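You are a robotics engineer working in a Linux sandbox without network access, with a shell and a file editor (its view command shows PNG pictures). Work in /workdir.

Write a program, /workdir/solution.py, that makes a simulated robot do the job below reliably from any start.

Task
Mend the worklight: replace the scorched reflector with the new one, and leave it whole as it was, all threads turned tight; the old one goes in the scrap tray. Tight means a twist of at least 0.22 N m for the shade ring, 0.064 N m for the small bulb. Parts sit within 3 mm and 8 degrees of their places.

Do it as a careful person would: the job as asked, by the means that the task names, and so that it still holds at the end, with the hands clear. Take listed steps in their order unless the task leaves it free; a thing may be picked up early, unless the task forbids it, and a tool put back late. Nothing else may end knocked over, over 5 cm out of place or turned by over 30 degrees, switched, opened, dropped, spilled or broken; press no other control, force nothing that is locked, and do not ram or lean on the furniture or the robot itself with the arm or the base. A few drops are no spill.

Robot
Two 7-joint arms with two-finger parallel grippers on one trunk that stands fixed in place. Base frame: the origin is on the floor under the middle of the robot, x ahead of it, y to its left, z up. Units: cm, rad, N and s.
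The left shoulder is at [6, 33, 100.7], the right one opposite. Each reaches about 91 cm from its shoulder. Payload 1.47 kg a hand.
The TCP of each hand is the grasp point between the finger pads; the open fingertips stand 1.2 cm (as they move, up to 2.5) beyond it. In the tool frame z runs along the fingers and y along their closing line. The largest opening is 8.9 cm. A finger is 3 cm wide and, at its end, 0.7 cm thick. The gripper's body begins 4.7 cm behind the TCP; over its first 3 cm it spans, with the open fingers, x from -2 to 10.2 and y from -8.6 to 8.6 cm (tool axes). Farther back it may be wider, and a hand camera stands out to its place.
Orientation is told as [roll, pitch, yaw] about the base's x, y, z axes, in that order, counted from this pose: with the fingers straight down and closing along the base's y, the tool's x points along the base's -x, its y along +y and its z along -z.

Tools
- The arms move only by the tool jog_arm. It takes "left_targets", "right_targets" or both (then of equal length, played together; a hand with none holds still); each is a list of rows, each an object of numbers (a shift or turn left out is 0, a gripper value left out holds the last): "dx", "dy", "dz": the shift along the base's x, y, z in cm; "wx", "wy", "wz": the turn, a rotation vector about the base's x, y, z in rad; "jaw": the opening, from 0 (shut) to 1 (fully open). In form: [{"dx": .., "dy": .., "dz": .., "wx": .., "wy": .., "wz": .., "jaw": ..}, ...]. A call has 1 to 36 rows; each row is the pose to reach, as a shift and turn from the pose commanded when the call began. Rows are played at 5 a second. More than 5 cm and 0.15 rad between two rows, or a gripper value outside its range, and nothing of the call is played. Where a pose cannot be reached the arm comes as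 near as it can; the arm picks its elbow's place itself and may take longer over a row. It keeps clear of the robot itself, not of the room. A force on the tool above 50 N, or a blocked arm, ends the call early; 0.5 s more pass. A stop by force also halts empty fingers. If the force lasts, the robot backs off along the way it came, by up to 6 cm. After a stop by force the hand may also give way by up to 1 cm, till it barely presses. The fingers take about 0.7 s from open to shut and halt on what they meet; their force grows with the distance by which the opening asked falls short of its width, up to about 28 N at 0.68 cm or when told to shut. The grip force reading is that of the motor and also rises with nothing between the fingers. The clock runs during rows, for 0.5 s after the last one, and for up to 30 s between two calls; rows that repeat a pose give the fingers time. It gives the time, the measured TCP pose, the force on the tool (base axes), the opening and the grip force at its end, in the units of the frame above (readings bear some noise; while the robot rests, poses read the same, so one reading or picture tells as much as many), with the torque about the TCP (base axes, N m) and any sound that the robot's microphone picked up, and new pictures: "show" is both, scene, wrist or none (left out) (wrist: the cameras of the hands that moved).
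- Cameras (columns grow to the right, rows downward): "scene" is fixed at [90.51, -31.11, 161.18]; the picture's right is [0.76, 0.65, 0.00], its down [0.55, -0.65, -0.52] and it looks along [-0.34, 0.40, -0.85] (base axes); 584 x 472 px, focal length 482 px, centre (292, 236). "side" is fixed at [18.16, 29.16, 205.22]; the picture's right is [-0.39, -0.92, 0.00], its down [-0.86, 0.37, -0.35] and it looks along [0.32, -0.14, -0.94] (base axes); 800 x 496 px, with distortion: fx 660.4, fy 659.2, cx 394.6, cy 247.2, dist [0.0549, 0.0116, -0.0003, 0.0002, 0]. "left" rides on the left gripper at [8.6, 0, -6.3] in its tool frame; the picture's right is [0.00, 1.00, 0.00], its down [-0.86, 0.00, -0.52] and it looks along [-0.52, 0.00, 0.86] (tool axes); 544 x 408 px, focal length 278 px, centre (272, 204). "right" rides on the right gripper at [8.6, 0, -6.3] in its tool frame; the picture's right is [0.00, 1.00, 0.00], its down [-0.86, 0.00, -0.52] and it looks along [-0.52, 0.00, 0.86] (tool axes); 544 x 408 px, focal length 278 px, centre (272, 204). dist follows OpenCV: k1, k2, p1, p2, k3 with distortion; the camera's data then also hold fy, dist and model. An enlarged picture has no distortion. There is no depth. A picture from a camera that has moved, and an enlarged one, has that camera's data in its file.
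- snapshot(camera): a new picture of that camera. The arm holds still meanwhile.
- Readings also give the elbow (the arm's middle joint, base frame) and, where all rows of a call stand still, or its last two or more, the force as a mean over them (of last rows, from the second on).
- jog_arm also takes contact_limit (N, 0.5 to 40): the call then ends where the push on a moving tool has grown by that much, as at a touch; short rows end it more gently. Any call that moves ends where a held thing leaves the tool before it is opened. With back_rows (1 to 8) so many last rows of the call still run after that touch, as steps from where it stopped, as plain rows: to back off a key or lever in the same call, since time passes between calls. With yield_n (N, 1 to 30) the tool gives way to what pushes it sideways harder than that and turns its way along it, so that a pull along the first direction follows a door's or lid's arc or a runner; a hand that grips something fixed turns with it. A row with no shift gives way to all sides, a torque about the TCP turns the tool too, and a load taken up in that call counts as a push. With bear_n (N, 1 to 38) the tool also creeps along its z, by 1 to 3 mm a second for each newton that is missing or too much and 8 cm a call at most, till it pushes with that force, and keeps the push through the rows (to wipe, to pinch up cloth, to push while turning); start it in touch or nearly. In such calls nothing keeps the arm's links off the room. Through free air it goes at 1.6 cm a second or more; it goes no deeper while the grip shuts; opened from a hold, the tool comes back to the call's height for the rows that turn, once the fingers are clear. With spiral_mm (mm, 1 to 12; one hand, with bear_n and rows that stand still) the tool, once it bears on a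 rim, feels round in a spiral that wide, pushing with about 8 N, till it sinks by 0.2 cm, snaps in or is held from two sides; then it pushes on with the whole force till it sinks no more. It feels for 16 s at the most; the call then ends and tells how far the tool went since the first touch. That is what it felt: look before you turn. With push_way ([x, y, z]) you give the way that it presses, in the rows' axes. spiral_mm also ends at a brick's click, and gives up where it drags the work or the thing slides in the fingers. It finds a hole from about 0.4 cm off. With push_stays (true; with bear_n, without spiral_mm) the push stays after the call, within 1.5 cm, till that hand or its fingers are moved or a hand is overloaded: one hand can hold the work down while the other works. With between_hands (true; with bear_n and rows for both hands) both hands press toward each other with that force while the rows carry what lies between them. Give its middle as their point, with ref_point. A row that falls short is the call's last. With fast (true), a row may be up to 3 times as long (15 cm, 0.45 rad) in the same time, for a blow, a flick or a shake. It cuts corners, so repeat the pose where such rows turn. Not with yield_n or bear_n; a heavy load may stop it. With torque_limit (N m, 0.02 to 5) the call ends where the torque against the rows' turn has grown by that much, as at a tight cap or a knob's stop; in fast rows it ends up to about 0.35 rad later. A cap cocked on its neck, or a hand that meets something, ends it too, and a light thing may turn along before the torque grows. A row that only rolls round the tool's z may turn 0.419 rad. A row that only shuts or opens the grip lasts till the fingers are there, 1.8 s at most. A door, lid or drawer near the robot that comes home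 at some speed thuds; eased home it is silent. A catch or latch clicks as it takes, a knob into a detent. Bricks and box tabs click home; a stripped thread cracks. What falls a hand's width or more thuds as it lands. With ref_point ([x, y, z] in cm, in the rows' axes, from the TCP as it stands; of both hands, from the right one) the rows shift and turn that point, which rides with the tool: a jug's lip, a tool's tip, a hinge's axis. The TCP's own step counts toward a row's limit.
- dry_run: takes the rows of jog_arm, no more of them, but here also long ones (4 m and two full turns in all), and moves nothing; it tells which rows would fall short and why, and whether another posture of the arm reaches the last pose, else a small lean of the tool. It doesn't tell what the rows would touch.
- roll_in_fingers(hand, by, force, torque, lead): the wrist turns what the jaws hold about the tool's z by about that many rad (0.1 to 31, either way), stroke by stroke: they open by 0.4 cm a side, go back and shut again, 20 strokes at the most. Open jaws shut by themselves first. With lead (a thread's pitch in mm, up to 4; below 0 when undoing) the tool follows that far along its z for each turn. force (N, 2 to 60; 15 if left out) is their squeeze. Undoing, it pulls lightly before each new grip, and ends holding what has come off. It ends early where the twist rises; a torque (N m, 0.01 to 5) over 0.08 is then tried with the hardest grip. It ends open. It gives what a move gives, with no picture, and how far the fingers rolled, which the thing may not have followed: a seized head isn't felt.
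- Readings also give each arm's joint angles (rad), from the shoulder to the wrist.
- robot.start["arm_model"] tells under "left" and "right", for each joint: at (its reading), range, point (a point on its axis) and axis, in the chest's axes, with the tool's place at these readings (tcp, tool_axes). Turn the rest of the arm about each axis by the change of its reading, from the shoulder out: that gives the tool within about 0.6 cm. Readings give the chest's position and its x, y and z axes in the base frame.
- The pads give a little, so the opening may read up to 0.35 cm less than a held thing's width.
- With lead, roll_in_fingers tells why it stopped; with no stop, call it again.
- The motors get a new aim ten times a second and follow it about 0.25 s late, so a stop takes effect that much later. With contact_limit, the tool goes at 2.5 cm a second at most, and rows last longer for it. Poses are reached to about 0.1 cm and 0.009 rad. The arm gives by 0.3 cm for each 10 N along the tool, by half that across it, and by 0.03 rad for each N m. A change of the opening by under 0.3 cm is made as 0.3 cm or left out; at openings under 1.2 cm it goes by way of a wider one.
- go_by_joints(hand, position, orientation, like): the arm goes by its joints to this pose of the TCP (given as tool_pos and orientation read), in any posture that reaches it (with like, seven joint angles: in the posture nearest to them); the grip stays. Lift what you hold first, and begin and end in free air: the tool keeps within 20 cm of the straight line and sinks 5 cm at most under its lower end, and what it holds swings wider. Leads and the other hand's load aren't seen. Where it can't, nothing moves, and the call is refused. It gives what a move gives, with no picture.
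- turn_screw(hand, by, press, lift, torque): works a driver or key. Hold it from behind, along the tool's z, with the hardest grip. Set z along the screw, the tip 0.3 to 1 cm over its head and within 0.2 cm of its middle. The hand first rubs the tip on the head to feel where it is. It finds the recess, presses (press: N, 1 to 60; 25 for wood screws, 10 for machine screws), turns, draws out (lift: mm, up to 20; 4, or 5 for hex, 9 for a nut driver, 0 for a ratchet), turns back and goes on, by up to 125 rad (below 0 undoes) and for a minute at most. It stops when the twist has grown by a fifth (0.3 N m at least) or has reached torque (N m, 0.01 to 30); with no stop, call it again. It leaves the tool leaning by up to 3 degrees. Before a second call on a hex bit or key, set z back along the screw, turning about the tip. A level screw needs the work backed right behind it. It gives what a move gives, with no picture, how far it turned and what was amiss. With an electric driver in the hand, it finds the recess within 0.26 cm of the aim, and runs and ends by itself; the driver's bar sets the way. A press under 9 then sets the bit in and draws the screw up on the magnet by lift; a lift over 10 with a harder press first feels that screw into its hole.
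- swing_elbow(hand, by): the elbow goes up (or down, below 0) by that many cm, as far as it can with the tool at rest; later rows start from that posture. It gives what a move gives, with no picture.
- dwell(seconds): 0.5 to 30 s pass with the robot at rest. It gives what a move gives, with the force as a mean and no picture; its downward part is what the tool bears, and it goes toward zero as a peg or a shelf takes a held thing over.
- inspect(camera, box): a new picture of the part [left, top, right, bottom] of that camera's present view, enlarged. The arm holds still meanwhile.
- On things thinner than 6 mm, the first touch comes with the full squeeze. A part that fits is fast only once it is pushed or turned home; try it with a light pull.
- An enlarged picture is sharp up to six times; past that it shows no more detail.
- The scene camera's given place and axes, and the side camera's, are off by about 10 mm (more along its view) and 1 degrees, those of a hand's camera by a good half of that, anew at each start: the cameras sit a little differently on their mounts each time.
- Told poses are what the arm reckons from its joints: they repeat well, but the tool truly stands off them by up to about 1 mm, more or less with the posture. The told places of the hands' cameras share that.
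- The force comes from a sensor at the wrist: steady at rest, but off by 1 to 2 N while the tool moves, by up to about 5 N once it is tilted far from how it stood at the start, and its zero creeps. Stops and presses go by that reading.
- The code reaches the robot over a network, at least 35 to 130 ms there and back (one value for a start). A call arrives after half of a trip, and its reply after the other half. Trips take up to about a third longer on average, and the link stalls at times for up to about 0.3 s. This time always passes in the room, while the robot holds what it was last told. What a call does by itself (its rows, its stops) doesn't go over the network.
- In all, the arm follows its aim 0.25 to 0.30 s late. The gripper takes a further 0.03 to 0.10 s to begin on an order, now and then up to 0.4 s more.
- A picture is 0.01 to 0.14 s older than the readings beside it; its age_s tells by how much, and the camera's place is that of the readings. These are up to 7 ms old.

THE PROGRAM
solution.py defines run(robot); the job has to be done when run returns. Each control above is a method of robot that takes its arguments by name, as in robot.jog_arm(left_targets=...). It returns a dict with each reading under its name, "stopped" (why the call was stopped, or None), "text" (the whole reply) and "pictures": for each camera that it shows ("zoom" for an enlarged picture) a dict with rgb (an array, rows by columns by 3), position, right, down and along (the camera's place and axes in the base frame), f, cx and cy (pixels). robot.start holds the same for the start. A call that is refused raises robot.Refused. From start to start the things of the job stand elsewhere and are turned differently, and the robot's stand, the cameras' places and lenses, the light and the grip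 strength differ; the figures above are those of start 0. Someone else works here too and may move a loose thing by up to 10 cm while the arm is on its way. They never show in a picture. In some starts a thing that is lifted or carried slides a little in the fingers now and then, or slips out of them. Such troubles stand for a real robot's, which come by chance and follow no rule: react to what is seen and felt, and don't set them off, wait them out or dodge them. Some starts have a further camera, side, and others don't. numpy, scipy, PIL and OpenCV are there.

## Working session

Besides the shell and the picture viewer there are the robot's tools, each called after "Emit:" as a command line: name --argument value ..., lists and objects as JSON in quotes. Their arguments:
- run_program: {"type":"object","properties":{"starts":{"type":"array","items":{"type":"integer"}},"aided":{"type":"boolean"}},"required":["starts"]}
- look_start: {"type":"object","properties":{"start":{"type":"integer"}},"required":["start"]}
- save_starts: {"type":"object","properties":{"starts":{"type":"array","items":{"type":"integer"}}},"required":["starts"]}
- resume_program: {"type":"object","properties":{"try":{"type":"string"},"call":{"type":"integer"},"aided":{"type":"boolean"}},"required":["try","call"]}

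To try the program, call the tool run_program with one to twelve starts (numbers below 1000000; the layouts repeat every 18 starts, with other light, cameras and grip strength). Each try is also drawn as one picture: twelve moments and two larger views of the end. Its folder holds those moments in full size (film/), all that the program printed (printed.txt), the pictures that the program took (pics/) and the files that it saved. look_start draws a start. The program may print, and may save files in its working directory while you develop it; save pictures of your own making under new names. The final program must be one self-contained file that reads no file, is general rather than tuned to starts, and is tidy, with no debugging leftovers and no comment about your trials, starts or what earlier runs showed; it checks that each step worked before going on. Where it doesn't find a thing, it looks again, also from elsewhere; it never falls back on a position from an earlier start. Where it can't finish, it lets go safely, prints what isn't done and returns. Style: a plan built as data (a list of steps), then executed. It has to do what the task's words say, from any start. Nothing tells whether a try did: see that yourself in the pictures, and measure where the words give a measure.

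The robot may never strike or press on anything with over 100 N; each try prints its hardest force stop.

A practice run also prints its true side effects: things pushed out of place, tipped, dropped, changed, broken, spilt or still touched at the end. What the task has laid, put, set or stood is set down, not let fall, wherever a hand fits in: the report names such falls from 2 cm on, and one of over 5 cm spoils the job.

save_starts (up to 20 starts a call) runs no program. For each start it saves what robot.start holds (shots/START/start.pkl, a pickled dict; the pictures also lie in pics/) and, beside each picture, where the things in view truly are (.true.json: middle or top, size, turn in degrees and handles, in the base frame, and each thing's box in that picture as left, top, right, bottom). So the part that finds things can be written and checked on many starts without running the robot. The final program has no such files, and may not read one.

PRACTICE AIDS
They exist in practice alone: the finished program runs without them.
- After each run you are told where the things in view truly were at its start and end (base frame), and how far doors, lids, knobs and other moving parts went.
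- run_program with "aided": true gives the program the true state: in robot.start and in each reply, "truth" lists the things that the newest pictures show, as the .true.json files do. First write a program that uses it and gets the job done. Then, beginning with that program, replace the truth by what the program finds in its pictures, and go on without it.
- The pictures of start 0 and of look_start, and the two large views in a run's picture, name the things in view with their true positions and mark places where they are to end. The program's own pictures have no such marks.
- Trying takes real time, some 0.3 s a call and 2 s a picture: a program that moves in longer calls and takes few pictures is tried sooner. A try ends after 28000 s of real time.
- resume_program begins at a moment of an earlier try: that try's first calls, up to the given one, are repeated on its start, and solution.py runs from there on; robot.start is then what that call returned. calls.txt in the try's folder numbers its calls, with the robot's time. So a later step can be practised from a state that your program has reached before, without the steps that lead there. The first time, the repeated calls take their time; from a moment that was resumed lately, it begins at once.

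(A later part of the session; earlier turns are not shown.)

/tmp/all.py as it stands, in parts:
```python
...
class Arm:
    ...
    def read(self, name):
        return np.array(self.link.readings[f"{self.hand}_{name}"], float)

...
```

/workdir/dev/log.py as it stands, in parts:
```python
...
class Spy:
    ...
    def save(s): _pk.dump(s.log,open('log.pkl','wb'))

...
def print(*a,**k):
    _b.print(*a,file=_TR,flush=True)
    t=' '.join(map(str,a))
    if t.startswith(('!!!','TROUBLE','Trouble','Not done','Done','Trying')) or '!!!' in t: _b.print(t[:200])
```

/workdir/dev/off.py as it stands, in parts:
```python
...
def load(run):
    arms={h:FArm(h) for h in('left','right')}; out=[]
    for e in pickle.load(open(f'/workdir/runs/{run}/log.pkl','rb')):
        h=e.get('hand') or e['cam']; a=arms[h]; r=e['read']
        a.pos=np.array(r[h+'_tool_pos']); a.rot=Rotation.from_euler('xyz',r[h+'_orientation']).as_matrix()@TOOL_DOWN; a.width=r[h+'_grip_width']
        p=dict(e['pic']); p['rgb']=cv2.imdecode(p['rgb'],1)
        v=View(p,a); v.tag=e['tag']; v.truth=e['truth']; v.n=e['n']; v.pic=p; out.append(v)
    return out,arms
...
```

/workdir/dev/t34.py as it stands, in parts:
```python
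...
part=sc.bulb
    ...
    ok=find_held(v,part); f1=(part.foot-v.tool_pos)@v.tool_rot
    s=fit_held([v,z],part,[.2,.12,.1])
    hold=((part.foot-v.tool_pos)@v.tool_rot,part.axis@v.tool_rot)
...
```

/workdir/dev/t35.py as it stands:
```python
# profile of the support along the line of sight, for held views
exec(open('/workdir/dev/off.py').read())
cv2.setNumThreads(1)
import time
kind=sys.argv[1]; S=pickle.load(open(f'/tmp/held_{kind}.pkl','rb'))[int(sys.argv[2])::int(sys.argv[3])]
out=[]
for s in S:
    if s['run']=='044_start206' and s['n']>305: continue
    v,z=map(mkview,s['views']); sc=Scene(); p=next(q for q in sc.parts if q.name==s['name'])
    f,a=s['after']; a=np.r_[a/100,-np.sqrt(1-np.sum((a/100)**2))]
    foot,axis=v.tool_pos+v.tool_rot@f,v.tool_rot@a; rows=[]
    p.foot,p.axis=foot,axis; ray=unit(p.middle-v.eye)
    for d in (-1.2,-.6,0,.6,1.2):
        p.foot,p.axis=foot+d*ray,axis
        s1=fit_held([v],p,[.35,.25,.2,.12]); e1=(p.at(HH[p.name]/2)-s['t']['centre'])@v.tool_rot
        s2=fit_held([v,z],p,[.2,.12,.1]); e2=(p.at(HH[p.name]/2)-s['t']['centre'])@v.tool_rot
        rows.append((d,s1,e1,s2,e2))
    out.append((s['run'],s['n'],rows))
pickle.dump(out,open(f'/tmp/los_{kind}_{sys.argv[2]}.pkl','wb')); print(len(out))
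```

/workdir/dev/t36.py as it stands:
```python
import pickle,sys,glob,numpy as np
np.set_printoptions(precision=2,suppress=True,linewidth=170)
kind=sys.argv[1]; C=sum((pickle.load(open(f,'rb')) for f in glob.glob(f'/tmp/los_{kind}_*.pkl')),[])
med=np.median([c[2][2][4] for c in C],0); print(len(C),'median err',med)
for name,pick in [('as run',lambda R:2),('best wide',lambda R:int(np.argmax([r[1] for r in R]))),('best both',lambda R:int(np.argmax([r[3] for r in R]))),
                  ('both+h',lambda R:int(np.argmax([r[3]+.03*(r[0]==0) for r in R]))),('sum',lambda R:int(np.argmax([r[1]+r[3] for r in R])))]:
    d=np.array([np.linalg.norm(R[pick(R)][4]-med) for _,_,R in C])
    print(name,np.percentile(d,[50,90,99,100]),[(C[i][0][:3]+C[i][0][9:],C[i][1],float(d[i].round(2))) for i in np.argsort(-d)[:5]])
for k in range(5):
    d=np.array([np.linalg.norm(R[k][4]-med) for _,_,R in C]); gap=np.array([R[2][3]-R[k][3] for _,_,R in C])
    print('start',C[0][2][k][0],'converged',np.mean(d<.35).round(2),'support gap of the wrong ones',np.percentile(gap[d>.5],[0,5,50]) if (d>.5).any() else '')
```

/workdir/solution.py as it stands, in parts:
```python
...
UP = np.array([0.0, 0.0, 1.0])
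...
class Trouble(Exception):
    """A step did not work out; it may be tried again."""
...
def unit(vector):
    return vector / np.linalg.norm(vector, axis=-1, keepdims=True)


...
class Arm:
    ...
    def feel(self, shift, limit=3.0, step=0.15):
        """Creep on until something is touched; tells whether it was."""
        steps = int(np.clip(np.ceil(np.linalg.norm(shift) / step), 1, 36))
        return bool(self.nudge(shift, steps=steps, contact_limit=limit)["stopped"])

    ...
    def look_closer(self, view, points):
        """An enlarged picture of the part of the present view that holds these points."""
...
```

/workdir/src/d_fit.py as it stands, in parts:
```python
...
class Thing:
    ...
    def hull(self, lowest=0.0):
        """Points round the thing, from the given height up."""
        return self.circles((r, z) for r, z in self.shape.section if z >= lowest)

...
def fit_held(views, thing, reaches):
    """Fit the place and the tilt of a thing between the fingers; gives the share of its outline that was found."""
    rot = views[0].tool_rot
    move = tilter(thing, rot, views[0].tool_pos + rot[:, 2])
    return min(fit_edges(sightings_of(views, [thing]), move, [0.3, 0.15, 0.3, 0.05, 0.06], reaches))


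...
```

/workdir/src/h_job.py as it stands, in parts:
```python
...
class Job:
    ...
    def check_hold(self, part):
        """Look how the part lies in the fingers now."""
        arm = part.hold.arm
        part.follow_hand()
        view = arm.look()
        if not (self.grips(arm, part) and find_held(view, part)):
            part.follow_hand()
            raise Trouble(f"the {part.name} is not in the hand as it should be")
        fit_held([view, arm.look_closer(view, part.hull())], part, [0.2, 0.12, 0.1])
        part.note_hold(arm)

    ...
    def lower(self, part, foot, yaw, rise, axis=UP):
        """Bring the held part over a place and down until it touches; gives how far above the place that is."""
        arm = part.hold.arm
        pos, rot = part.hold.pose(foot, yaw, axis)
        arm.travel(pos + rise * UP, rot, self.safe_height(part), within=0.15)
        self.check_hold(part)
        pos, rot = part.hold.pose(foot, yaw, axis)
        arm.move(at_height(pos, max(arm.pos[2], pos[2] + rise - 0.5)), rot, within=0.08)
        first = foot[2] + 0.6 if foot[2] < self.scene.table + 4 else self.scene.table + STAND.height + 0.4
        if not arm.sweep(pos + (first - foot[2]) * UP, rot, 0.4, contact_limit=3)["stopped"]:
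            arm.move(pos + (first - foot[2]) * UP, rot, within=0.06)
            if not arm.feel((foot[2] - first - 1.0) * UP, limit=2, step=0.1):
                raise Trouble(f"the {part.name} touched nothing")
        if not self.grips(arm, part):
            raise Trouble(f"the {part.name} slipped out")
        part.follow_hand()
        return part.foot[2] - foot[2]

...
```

```bash
cd /workdir && (for k in wire shade; do python dev/t35.py $k 0 1; done) & (cd /workdir; for k in new scorc; do python dev/t35.py $k 0 1; done); wait; cd /workdir; for k in wire shade new scorc; do echo == $k; python dev/t36.py $k; done; ls runs/046_start303/pics | grep png | tr '\n' ' '; echo; ls runs/046_start302/pics | grep png | tr '\n' ' '
```

```text
158
145
309
326
== wire
309 median err [-0.03  0.02 -0.14]
as run [0.1  0.18 0.29 0.34] [('039116', 73, 0.34), ('040116', 53, 0.32), ('039116', 350, 0.3), ('039116', 69, 0.29), ('040116', 49, 0.29)]
best wide [0.1  0.18 0.29 0.33] [('039116', 73, 0.33), ('040116', 53, 0.32), ('039116', 350, 0.29), ('039116', 69, 0.29), ('040116', 49, 0.29)]
best both [0.1  0.18 0.29 0.34] [('039116', 73, 0.34), ('040116', 53, 0.32), ('039116', 350, 0.3), ('039116', 69, 0.29), ('040116', 49, 0.29)]
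both+h [0.1  0.18 0.29 0.34] [('039116', 73, 0.34), ('040116', 53, 0.32), ('039116', 350, 0.3), ('039116', 69, 0.29), ('040116', 49, 0.29)]
sum [0.1  0.18 0.29 0.33] [('039116', 73, 0.33), ('040116', 53, 0.32), ('039116', 350, 0.29), ('039116', 69, 0.29), ('040116', 49, 0.29)]
start -1.2 converged 1.0 support gap of the wrong ones 
start -0.6 converged 1.0 support gap of the wrong ones 
start 0 converged 1.0 support gap of the wrong ones 
start 0.6 converged 1.0 support gap of the wrong ones 
start 1.2 converged 1.0 support gap of the wrong ones 
== shade
326 median err [-0.05  0.   -0.1 ]
as run [0.1  0.2  0.29 0.32] [('040116', 208, 0.32), ('038116', 110, 0.3), ('040116', 122, 0.3), ('040116', 215, 0.29), ('040116', 126, 0.29)]
best wide [0.1  0.19 0.29 0.32] [('040116', 208, 0.32), ('038116', 110, 0.3), ('040116', 122, 0.3), ('040116', 215, 0.29), ('040116', 126, 0.29)]
best both [0.1  0.19 0.29 0.32] [('040116', 208, 0.32), ('038116', 110, 0.3), ('040116', 122, 0.3), ('040116', 215, 0.29), ('040116', 126, 0.29)]
both+h [0.1  0.2  0.29 0.32] [('040116', 208, 0.32), ('038116', 110, 0.3), ('040116', 122, 0.3), ('040116', 215, 0.29), ('040116', 126, 0.29)]
sum [0.1  0.2  0.29 0.32] [('040116', 208, 0.32), ('038116', 110, 0.3), ('040116', 122, 0.3), ('040116', 215, 0.29), ('040116', 126, 0.29)]
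start -1.2 converged 0.46 support gap of the wrong ones [0.14 0.27 0.38]
start -0.6 converged 1.0 support gap of the wrong ones 
start 0 converged 1.0 support gap of the wrong ones 
start 0.6 converged 1.0 support gap of the wrong ones 
start 1.2 converged 0.48 support gap of the wrong ones [0.17 0.26 0.38]
== new
158 median err [-0.02  0.11 -0.14]
as run [0.12 0.2  0.3  1.33] [('038121', 168, 1.33), ('040116', 186, 0.3), ('039116', 221, 0.3), ('038116', 164, 0.29), ('03348', 167, 0.27)]
best wide [0.12 0.2  0.26 1.33] [('038121', 168, 1.33), ('03579', 195, 0.28), ('039116', 221, 0.26), ('038116', 164, 0.25), ('040116', 186, 0.25)]
best both [0.13 0.23 0.36 1.35] [('038121', 168, 1.35), ('03342', 173, 0.43), ('04076', 183, 0.31), ('03576', 162, 0.31), ('039116', 221, 0.3)]
both+h [0.12 0.2  0.3  1.33] [('038121', 168, 1.33), ('040116', 186, 0.3), ('039116', 221, 0.3), ('038116', 164, 0.29), ('03348', 167, 0.27)]
sum [0.13 0.2  0.34 1.33] [('038121', 168, 1.33), ('03342', 173, 0.43), ('03579', 195, 0.28), ('039116', 221, 0.26), ('038116', 164, 0.25)]
start -1.2 converged 0.04 support gap of the wrong ones [-0.01  0.13  0.44]
start -0.6 converged 0.96 support gap of the wrong ones [-0. -0. -0.]
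start 0 converged 0.99 support gap of the wrong ones [0. 0. 0.]
start 0.6 converged 0.99 support gap of the wrong ones [-0.01 -0.01 -0.01]
start 1.2 converged 0.37 support gap of the wrong ones [-0.02  0.07  0.19]
== scorc
145 median err [-0.04  0.11 -0.14]
as run [0.12 0.21 0.3  0.33] [('045229', 139, 0.33), ('043209', 199, 0.31), ('03599', 142, 0.29), ('039118', 136, 0.27), ('045212', 134, 0.26)]
best wide [0.12 0.21 0.3  0.33] [('045229', 139, 0.33), ('043209', 199, 0.31), ('03599', 142, 0.29), ('039118', 136, 0.28), ('045226', 141, 0.25)]
best both [0.13 0.22 0.35 0.41] [('039118', 136, 0.41), ('038118', 144, 0.35), ('041118', 146, 0.34), ('045229', 139, 0.33), ('035103', 138, 0.31)]
both+h [0.12 0.21 0.3  0.33] [('045229', 139, 0.33), ('043209', 199, 0.31), ('03599', 142, 0.29), ('039118', 136, 0.27), ('045212', 134, 0.26)]
sum [0.13 0.21 0.3  0.33] [('045229', 139, 0.33), ('043209', 199, 0.31), ('03599', 142, 0.29), ('039118', 136, 0.28), ('045226', 141, 0.25)]
start -1.2 converged 0.0 support gap of the wrong ones [0.08 0.11 0.21]
start -0.6 converged 0.74 support gap of the wrong ones [0.01 0.04 0.09]
start 0 converged 1.0 support gap of the wrong ones 
start 0.6 converged 0.99 support gap of the wrong ones 
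start 1.2 converged 0.25 support gap of the wrong ones [0.07 0.18 0.44]
000_left.png 000_right.png 000_scene.png 000_side.png 007_left.png 009_left.png 011_left.png 016_right.png 019_right.png 021_right.png 028_left.png 031_left.png 033_left.png 042_right.png 044_right.png 047_right.png 055_right.png 058_right.png 067_right.png 068_zoom.png 073_right.png 074_zoom.png 084_right.png 089_right.png 093_right.png 098_right.png 105_right.png 106_zoom.png 112_right.png 113_zoom.png 122_right.png 123_zoom.png 132_right.png 133_zoom.png 143_right.png 144_zoom.png 153_right.png 154_zoom.png 163_right.png 164_zoom.png 172_right.png 176_right.png 179_right.png 184_right.png 190_right.png 191_zoom.png 196_right.png 197_zoom.png 209_right.png 213_right.png 215_right.png 218_right.png 222_right.png 223_zoom.png 226_right.png 227_zoom.png 235_right.png 238_right.png 243_right.png 246_right.png 249_right.png 258_left.png 260_left.png 267_right.png 271_right.png 274_right.png 276_right.png 277_zoom.png 280_right.png 281_zoom.png 283_right.png 284_zoom.png 296_right.png 300_right.png 303_right.png 306_right.png 308_right.png 309_zoom.png 312_right.png 313_zoom.png 315_right.png 316_zoom.png 329_right.png 339_right.png 342_right.png 345_right.png 348_right.png 350_right.png 351_zoom.png 354_right.png 355_zoom.png 357_right.png 358_zoom.png 370_right.png 397_right.png 401_right.png 404_right.png 407_right.png 409_right.png 410_zoom.png 413_right.png 414_zoom.png 416_right.png 417_zoom.png 428_right.png 
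000_left.png 000_right.png 000_scene.png 000_side.png 007_left.png 009_left.png 011_left.png 017_right.png 019_right.png 021_right.png 027_right.png 030_right.png 032_right.png 041_left.png 043_left.png 046_left.png 054_left.png 057_left.png 068_left.png 069_zoom.png 074_left.png 075_zoom.png 085_left.png 089_left.png 092_left.png 099_left.png 106_left.png 107_zoom.png 112_left.png 113_zoom.png 122_left.png 125_left.png 128_left.png 134_left.png 141_left.png 142_zoom.png 146_left.png 147_zoom.png 158_left.png 162_right.png 165_right.png 168_right.png 172_right.png 173_zoom.png 176_right.png 177_zoom.png 188_right.png 191_right.png 197_left.png 200_left.png 203_left.png 205_left.png 206_zoom.png 209_left.png 210_zoom.png 212_left.png 213_zoom.png 223_left.png 227_left.png 230_left.png 233_left.png 235_left.png 236_zoom.png 239_left.png 240_zoom.png 242_left.png 243_zoom.png 257_left.png 258_zoom.png 266_left.png 271_left.png 275_left.png 278_left.png 280_left.png 281_zoom.png 284_left.png 285_zoom.png 287_left.png 288_zoom.png 300_left.png 311_left.png 314_left.png 317_left.png 321_left.png 323_left.png 324_zoom.png 328_left.png 329_zoom.png 332_left.png 333_zoom.png 346_left.png 376_left.png 379_left.png 382_left.png 385_left.png 387_left.png 388_zoom.png 391_left.png 392_zoom.png 394_left.png 395_zoom.png 406_left.png 
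```

```bash
cd /workdir && python - <<'E'
from PIL import Image, ImageDraw
import json
def m(run,names,out):
    d=f'runs/{run}/pics/'; W,H=408,306
    im=Image.new('RGB',(W*4,H*((len(names)+3)//4)))
    for i,n in enumerate(names):
        p=Image.open(d+n+'.png').convert('RGB').resize((W,H)); j=json.load(open(d+n+'.json'))
        ImageDraw.Draw(p).text((4,4),f"{n} {j['position']}",fill=(255,255,0))
        im.paste(p,((i%4)*W,(i//4)*H))
    im.save(out)
m('046_start303',['235_right','238_right','243_right','246_right','249_right','258_left','260_left','267_right','271_right','274_right','276_right','283_right'],'/tmp/a.png')
m('046_start302',['223_left','230_left','236_zoom','239_left','240_zoom','242_left','243_zoom','257_left','258_zoom','266_left','285_zoom','288_zoom'],'/tmp/b.png')
E
sed -n 193,225p runs/046_start303/calls.txt | tr '\n' ';'; echo; sed -n 198,232p runs/046_start302/calls.txt | tr '\n' ';'
```

```text
193 511.5 s snapshot;194 512.5 s inspect;195 513.4 s jog_arm;196 516.0 s jog_arm;197 516.8 s jog_arm;198 519.2 s jog_arm;199 521.0 s jog_arm;200 522.2 s jog_arm;201 522.3 s snapshot;202 524.6 s jog_arm;203 526.4 s jog_arm;204 526.5 s snapshot;205 533.0 s jog_arm;206 533.9 s jog_arm;207 536.9 s jog_arm;208 537.7 s jog_arm;209 537.8 s snapshot;210 538.8 s jog_arm;211 541.1 s jog_arm;212 541.2 s snapshot;213 542.2 s jog_arm;214 544.8 s jog_arm;215 544.9 s snapshot;216 546.5 s jog_arm;217 547.9 s jog_arm;218 550.1 s jog_arm;219 552.2 s jog_arm;220 556.8 s jog_arm;221 558.8 s jog_arm;222 562.4 s jog_arm;223 562.5 s snapshot;224 567.1 s jog_arm;225 567.1 s snapshot;
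198 513.2 s jog_arm;199 513.3 s snapshot;200 514.8 s jog_arm;201 514.9 s snapshot;202 516.5 s inspect;203 518.6 s jog_arm;204 521.6 s jog_arm;205 521.7 s snapshot;206 521.9 s inspect;207 523.0 s jog_arm;208 523.1 s snapshot;209 524.5 s inspect;210 525.4 s jog_arm;211 527.0 s jog_arm;212 527.8 s jog_arm;213 528.6 s jog_arm;214 529.5 s jog_arm;215 530.3 s jog_arm;216 532.2 s jog_arm;217 534.6 s jog_arm;218 539.9 s jog_arm;219 541.1 s jog_arm;220 543.7 s jog_arm;221 548.2 s jog_arm;222 548.3 s snapshot;223 549.9 s inspect;224 551.1 s jog_arm;225 553.2 s jog_arm;226 554.0 s jog_arm;227 555.4 s jog_arm;228 557.0 s jog_arm;229 558.3 s jog_arm;230 558.4 s snapshot;231 559.9 s jog_arm;232 562.4 s jog_arm;
```

View /tmp/a.png

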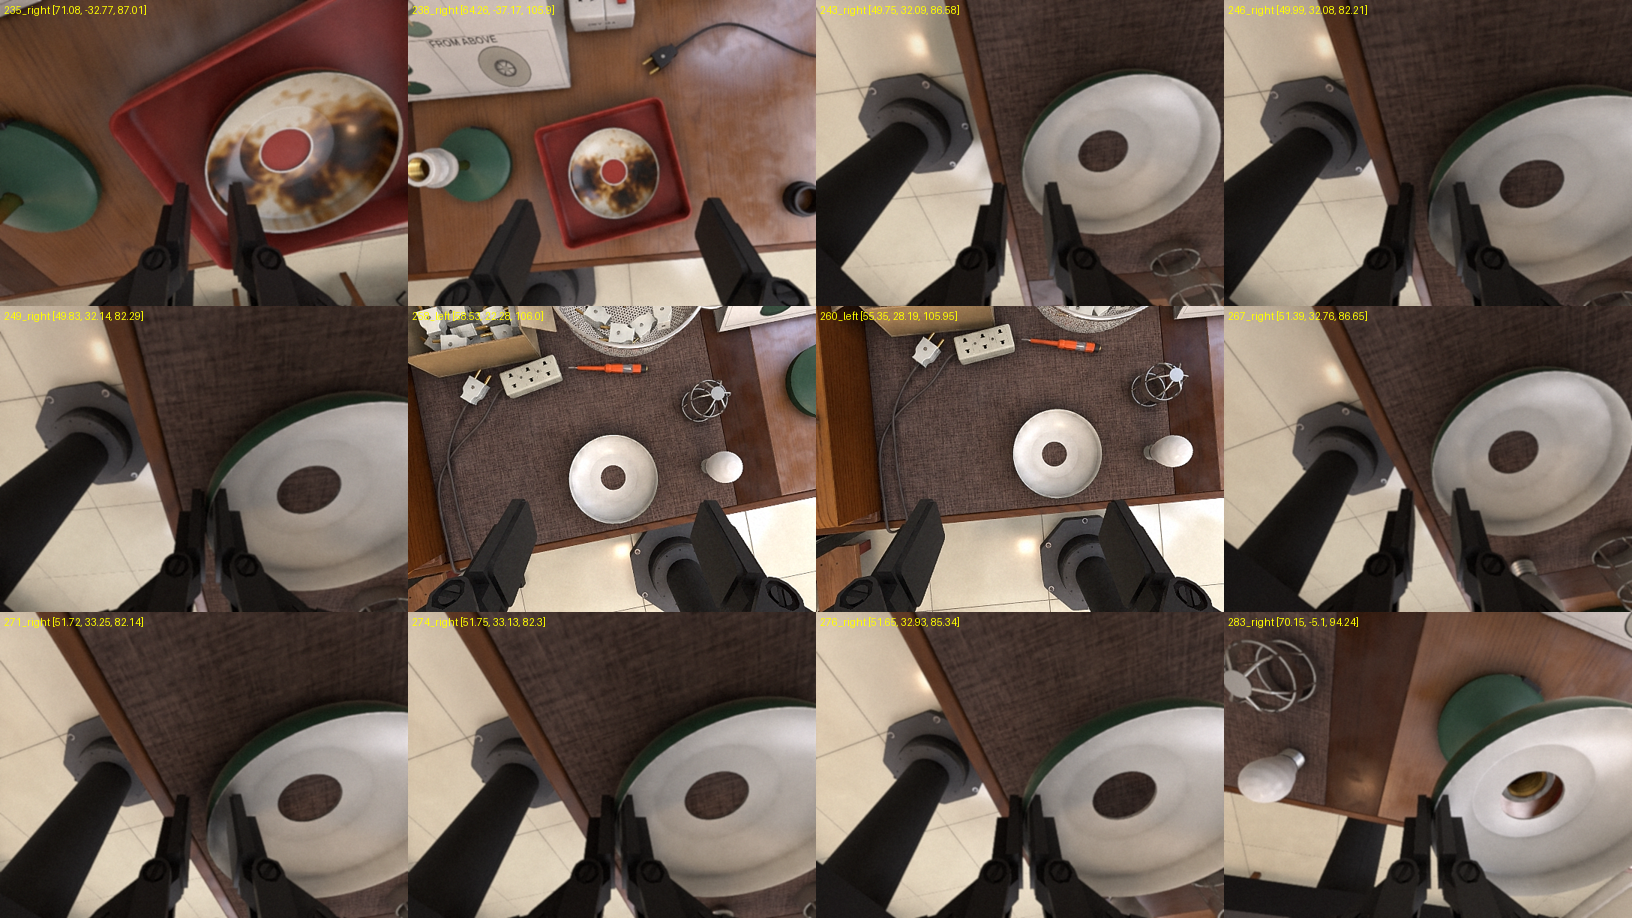

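View /tmp/b.png

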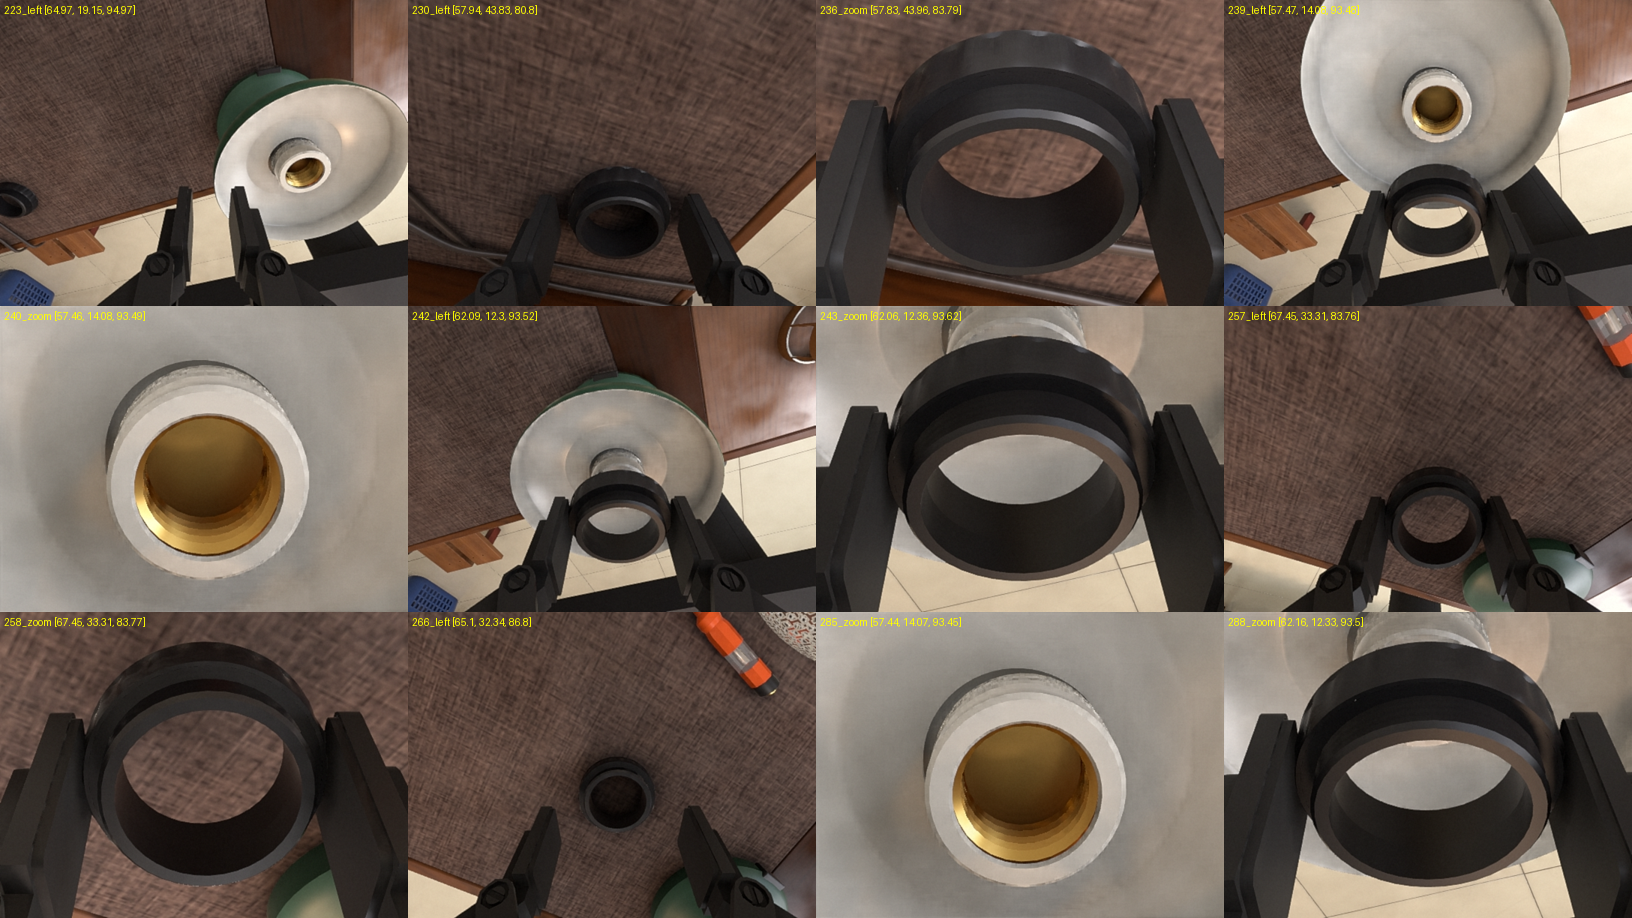

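```bash
cd /workdir && cat > dev/t37.py <<'E'
import pickle,glob,os
for r in sorted(glob.glob('/workdir/runs/03[3589]_start*')+glob.glob('/workdir/runs/04[013457]_start*')):
    if not os.path.exists(r+'/log.pkl') or not os.path.exists(r+'/trace.txt'): continue
    tr=open(r+'/trace.txt').read()
    if 'Done:' not in tr: continue
    L=pickle.load(open(r+'/log.pkl','rb')); T={}
    for e in L: T.update(e['truth'])
    if 'wire guard' not in T: continue
    d=(T['wire guard']['yaw']-T['worklight']['yaw']+180)%360-180
    tail=tr[tr.rfind('LET_GO wire'):]
    if abs(d)>8: print(r[-14:],'turn',round(d),'mod45',round((d+22.5)%45-22.5),'snap heard',sum('heard' in l and 'snap' in l for l in tail.splitlines()),'presses',tail.count("'bear_n': 24")+tail.count("'bear_n': 30")+tail.count("'bear_n': 36"))
E
python dev/t37.py; python - <<'E'
import json,glob
f=sorted(glob.glob('/workdir/shots/*/pics/*scene*.true.json'))[0]
for t in json.load(open(f)) if isinstance(json.load(open(f)),list) else json.load(open(f)).get('things',[]):
    if t['name'] in('wire guard','shade ring','new reflector'): print(t)
E
```

```text
ns/033_start36 turn 13 mod45 13 snap heard 1 presses 1
ns/033_start48 turn 39 mod45 -6 snap heard 1 presses 1
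ns/035_start83 turn 9 mod45 9 snap heard 1 presses 1
s/038_start119 turn 10 mod45 10 snap heard 1 presses 1
s/038_start123 turn -48 mod45 -3 snap heard 1 presses 1
ns/038_start76 turn -11 mod45 -11 snap heard 1 presses 1
ns/038_start86 turn 22 mod45 22 snap heard 1 presses 1
s/039_start116 turn -56 mod45 -11 snap heard 1 presses 1
s/039_start120 turn -9 mod45 -9 snap heard 1 presses 1
s/039_start121 turn -25 mod45 20 snap heard 1 presses 1
s/040_start113 turn 113 mod45 -22 snap heard 1 presses 1
s/040_start115 turn 14 mod45 14 snap heard 1 presses 1
s/040_start116 turn -53 mod45 -8 snap heard 1 presses 1
s/040_start121 turn 61 mod45 16 snap heard 1 presses 1
s/041_start118 turn 103 mod45 13 snap heard 1 presses 1
s/044_start211 turn -100 mod45 -10 snap heard 0 presses 0
s/045_start213 turn -116 mod45 19 snap heard 1 presses 1
{'name': 'new reflector', 'centre': [60.3, 31.2, 73.5], 'size': [13.7, 13.7, 3.0], 'yaw': 154.0, 'tilt': 0, 'foot_top_z': [72.0, 75.0], 'box': [341, 159, 402, 210]}
{'name': 'shade ring', 'centre': [60.0, 11.2, 81.5], 'size': [5.8, 5.8, 1.9], 'yaw': -48.0, 'tilt': 0, 'foot_top_z': [80.6, 82.5], 'box': [301, 217, 330, 236]}
{'name': 'wire guard', 'centre': [60.0, 11.2, 85.4], 'size': [5.5, 5.4, 7.2], 'yaw': -48.0, 'tilt': 0, 'foot_top_z': [81.7, 89.0], 'box': [303, 193, 331, 232]}
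```

```bash
cd /workdir && python - <<'E'
import re
p='src/d_fit.py'; s=open(p).read()
s=s.rstrip('\n')+'''


def refine_held(views, thing):
    """Fit a held thing closely. Pictures tell its distance poorly, so the fit begins at several distances."""
    foot, axis, ray = thing.foot, thing.axis, unit(thing.middle - views[0].eye)
    fits = []
    for farther in (0.0, -0.6, 0.6, -1.2, 1.2):
        thing.foot, thing.axis = foot + farther * ray, axis
        fit_held(views[:1], thing, [0.35, 0.25, 0.2, 0.12])
        support = fit_held(views, thing, [0.2, 0.12, 0.1])
        fits.append((support - 0.03 * (farther != 0), thing.foot, thing.axis))
    _, thing.foot, thing.axis = max(fits, key=lambda fit: fit[0])
'''
open(p,'w').write(s)
p='src/h_job.py'; s=open(p).read()
a="        fit_held([view, arm.look_closer(view, part.hull())], part, [0.2, 0.12, 0.1])\n"
assert a in s
s=s.replace(a,"        refine_held([view, arm.look_closer(view, part.hull())], part)\n")
a='''            if not arm.feel((foot[2] - first - 1.0) * UP, limit=2, step=0.1):
                raise Trouble(f"the {part.name} touched nothing")
'''
assert a in s
s=s.replace(a,"            arm.feel((foot[2] - first - 1.2) * UP, limit=2, step=0.1)\n")
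a='''        """Bring the held part over a place and down until it touches; gives how far above the place that is."""
'''
assert a in s
s=s.replace(a,'''        """Bring the held part over a place and down until it touches; gives how far above the place that is.

        Where it touches nothing, it ends well below the place.
        """
''')
open(p,'w').write(s)
E
tail -c 200 dev/clean_046.py >/dev/null; head -c 120 src/e_parts.py | cat -A | head -4; cat src/*.py > solution.py; diff dev/clean_046.py solution.py
sed -i 's/s=fit_held(\[v,z\],part,\[.2,.12,.1\])/refine_held([v,z],part); s=0/' dev/t34.py; python dev/t34.py | tail -9
```

```text
# ---------------------------------------------------------------- the worklight$
$
def box(inner, outer, low, high):$
    635a636,645
> def refine_held(views, thing):
>     """Fit a held thing closely. Pictures tell its distance poorly, so the fit begins at several distances."""
>     foot, axis, ray = thing.foot, thing.axis, unit(thing.middle - views[0].eye)
>     fits = []
>     for farther in (0.0, -0.6, 0.6, -1.2, 1.2):
>         thing.foot, thing.axis = foot + farther * ray, axis
>         fit_held(views[:1], thing, [0.35, 0.25, 0.2, 0.12])
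>         support = fit_held(views, thing, [0.2, 0.12, 0.1])
>         fits.append((support - 0.03 * (farther != 0), thing.foot, thing.axis))
>     _, thing.foot, thing.axis = max(fits, key=lambda fit: fit[0])
1392c1402
<         fit_held([view, arm.look_closer(view, part.hull())], part, [0.2, 0.12, 0.1])
---
>         refine_held([view, arm.look_closer(view, part.hull())], part)
1398c1408,1411
<         """Bring the held part over a place and down until it touches; gives how far above the place that is."""
---
>         """Bring the held part over a place and down until it touches; gives how far above the place that is.
> 
>         Where it touches nothing, it ends well below the place.
>         """
1408,1409c1421
<             if not arm.feel((foot[2] - first - 1.0) * UP, limit=2, step=0.1):
<                 raise Trouble(f"the {part.name} touched nothing")
---
>             arm.feel((foot[2] - first - 1.2) * UP, limit=2, step=0.1)
105 True [-0.951 -0.331  6.367] [-0.264 -0.354  5.093] [-0.004  0.064 -0.998] 0
112 True [-0.303 -0.358  5.076] [-0.304 -0.354  5.033] [ 0.017  0.063 -0.998] 0
122 True [-0.303 -0.362  5.06 ] [-0.298 -0.364  5.042] [ 0.015  0.064 -0.998] 0
105 True [-0.274 -0.321  5.071] [-0.273 -0.354  5.073] [ 0.005  0.064 -0.998] 0
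112 True [-0.307 -0.357  5.072] [-0.304 -0.354  5.033] [ 0.017  0.063 -0.998] 0
122 True [-0.304 -0.361  5.06 ] [-0.299 -0.363  5.041] [ 0.016  0.063 -0.998] 0
105 True [-1.076 -0.312  6.324] [-0.272 -0.353  5.081] [ 0.003  0.063 -0.998] 0
112 True [-0.306 -0.357  5.073] [-0.304 -0.354  5.033] [ 0.017  0.063 -0.998] 0
122 True [-0.302 -0.361  5.058] [-0.298 -0.363  5.041] [ 0.015  0.063 -0.998] 0
```

```bash
cd /workdir && printf '\n\n' >> src/d_fit.py && cat src/*.py > solution.py && sed -n 630,651p solution.py && python -c "import solution" && awk 'length>120' solution.py | wc -l && (python -m pyflakes solution.py 2>/dev/null; true) && cp solution.py dev/clean_048.py
```

```text
        across = abs((thing.at(grip) - gripped) @ rot[:, 0])
        fits.append((support - handicap - min(0.3 * across, 0.12), thing.foot, thing.axis))
    support, thing.foot, thing.axis = max(fits, key=lambda fit: fit[0])
    return support > 0.33


def refine_held(views, thing):
    """Fit a held thing closely. Pictures tell its distance poorly, so the fit begins at several distances."""
    foot, axis, ray = thing.foot, thing.axis, unit(thing.middle - views[0].eye)
    fits = []
    for farther in (0.0, -0.6, 0.6, -1.2, 1.2):
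        thing.foot, thing.axis = foot + farther * ray, axis
        fit_held(views[:1], thing, [0.35, 0.25, 0.2, 0.12])
        support = fit_held(views, thing, [0.2, 0.12, 0.1])
        fits.append((support - 0.03 * (farther != 0), thing.foot, thing.axis))
    _, thing.foot, thing.axis = max(fits, key=lambda fit: fit[0])


# ---------------------------------------------------------------- the worklight

def box(inner, outer, low, high):
    return [(inner, low), (outer, low), (outer, high), (inner, high)]
0
```

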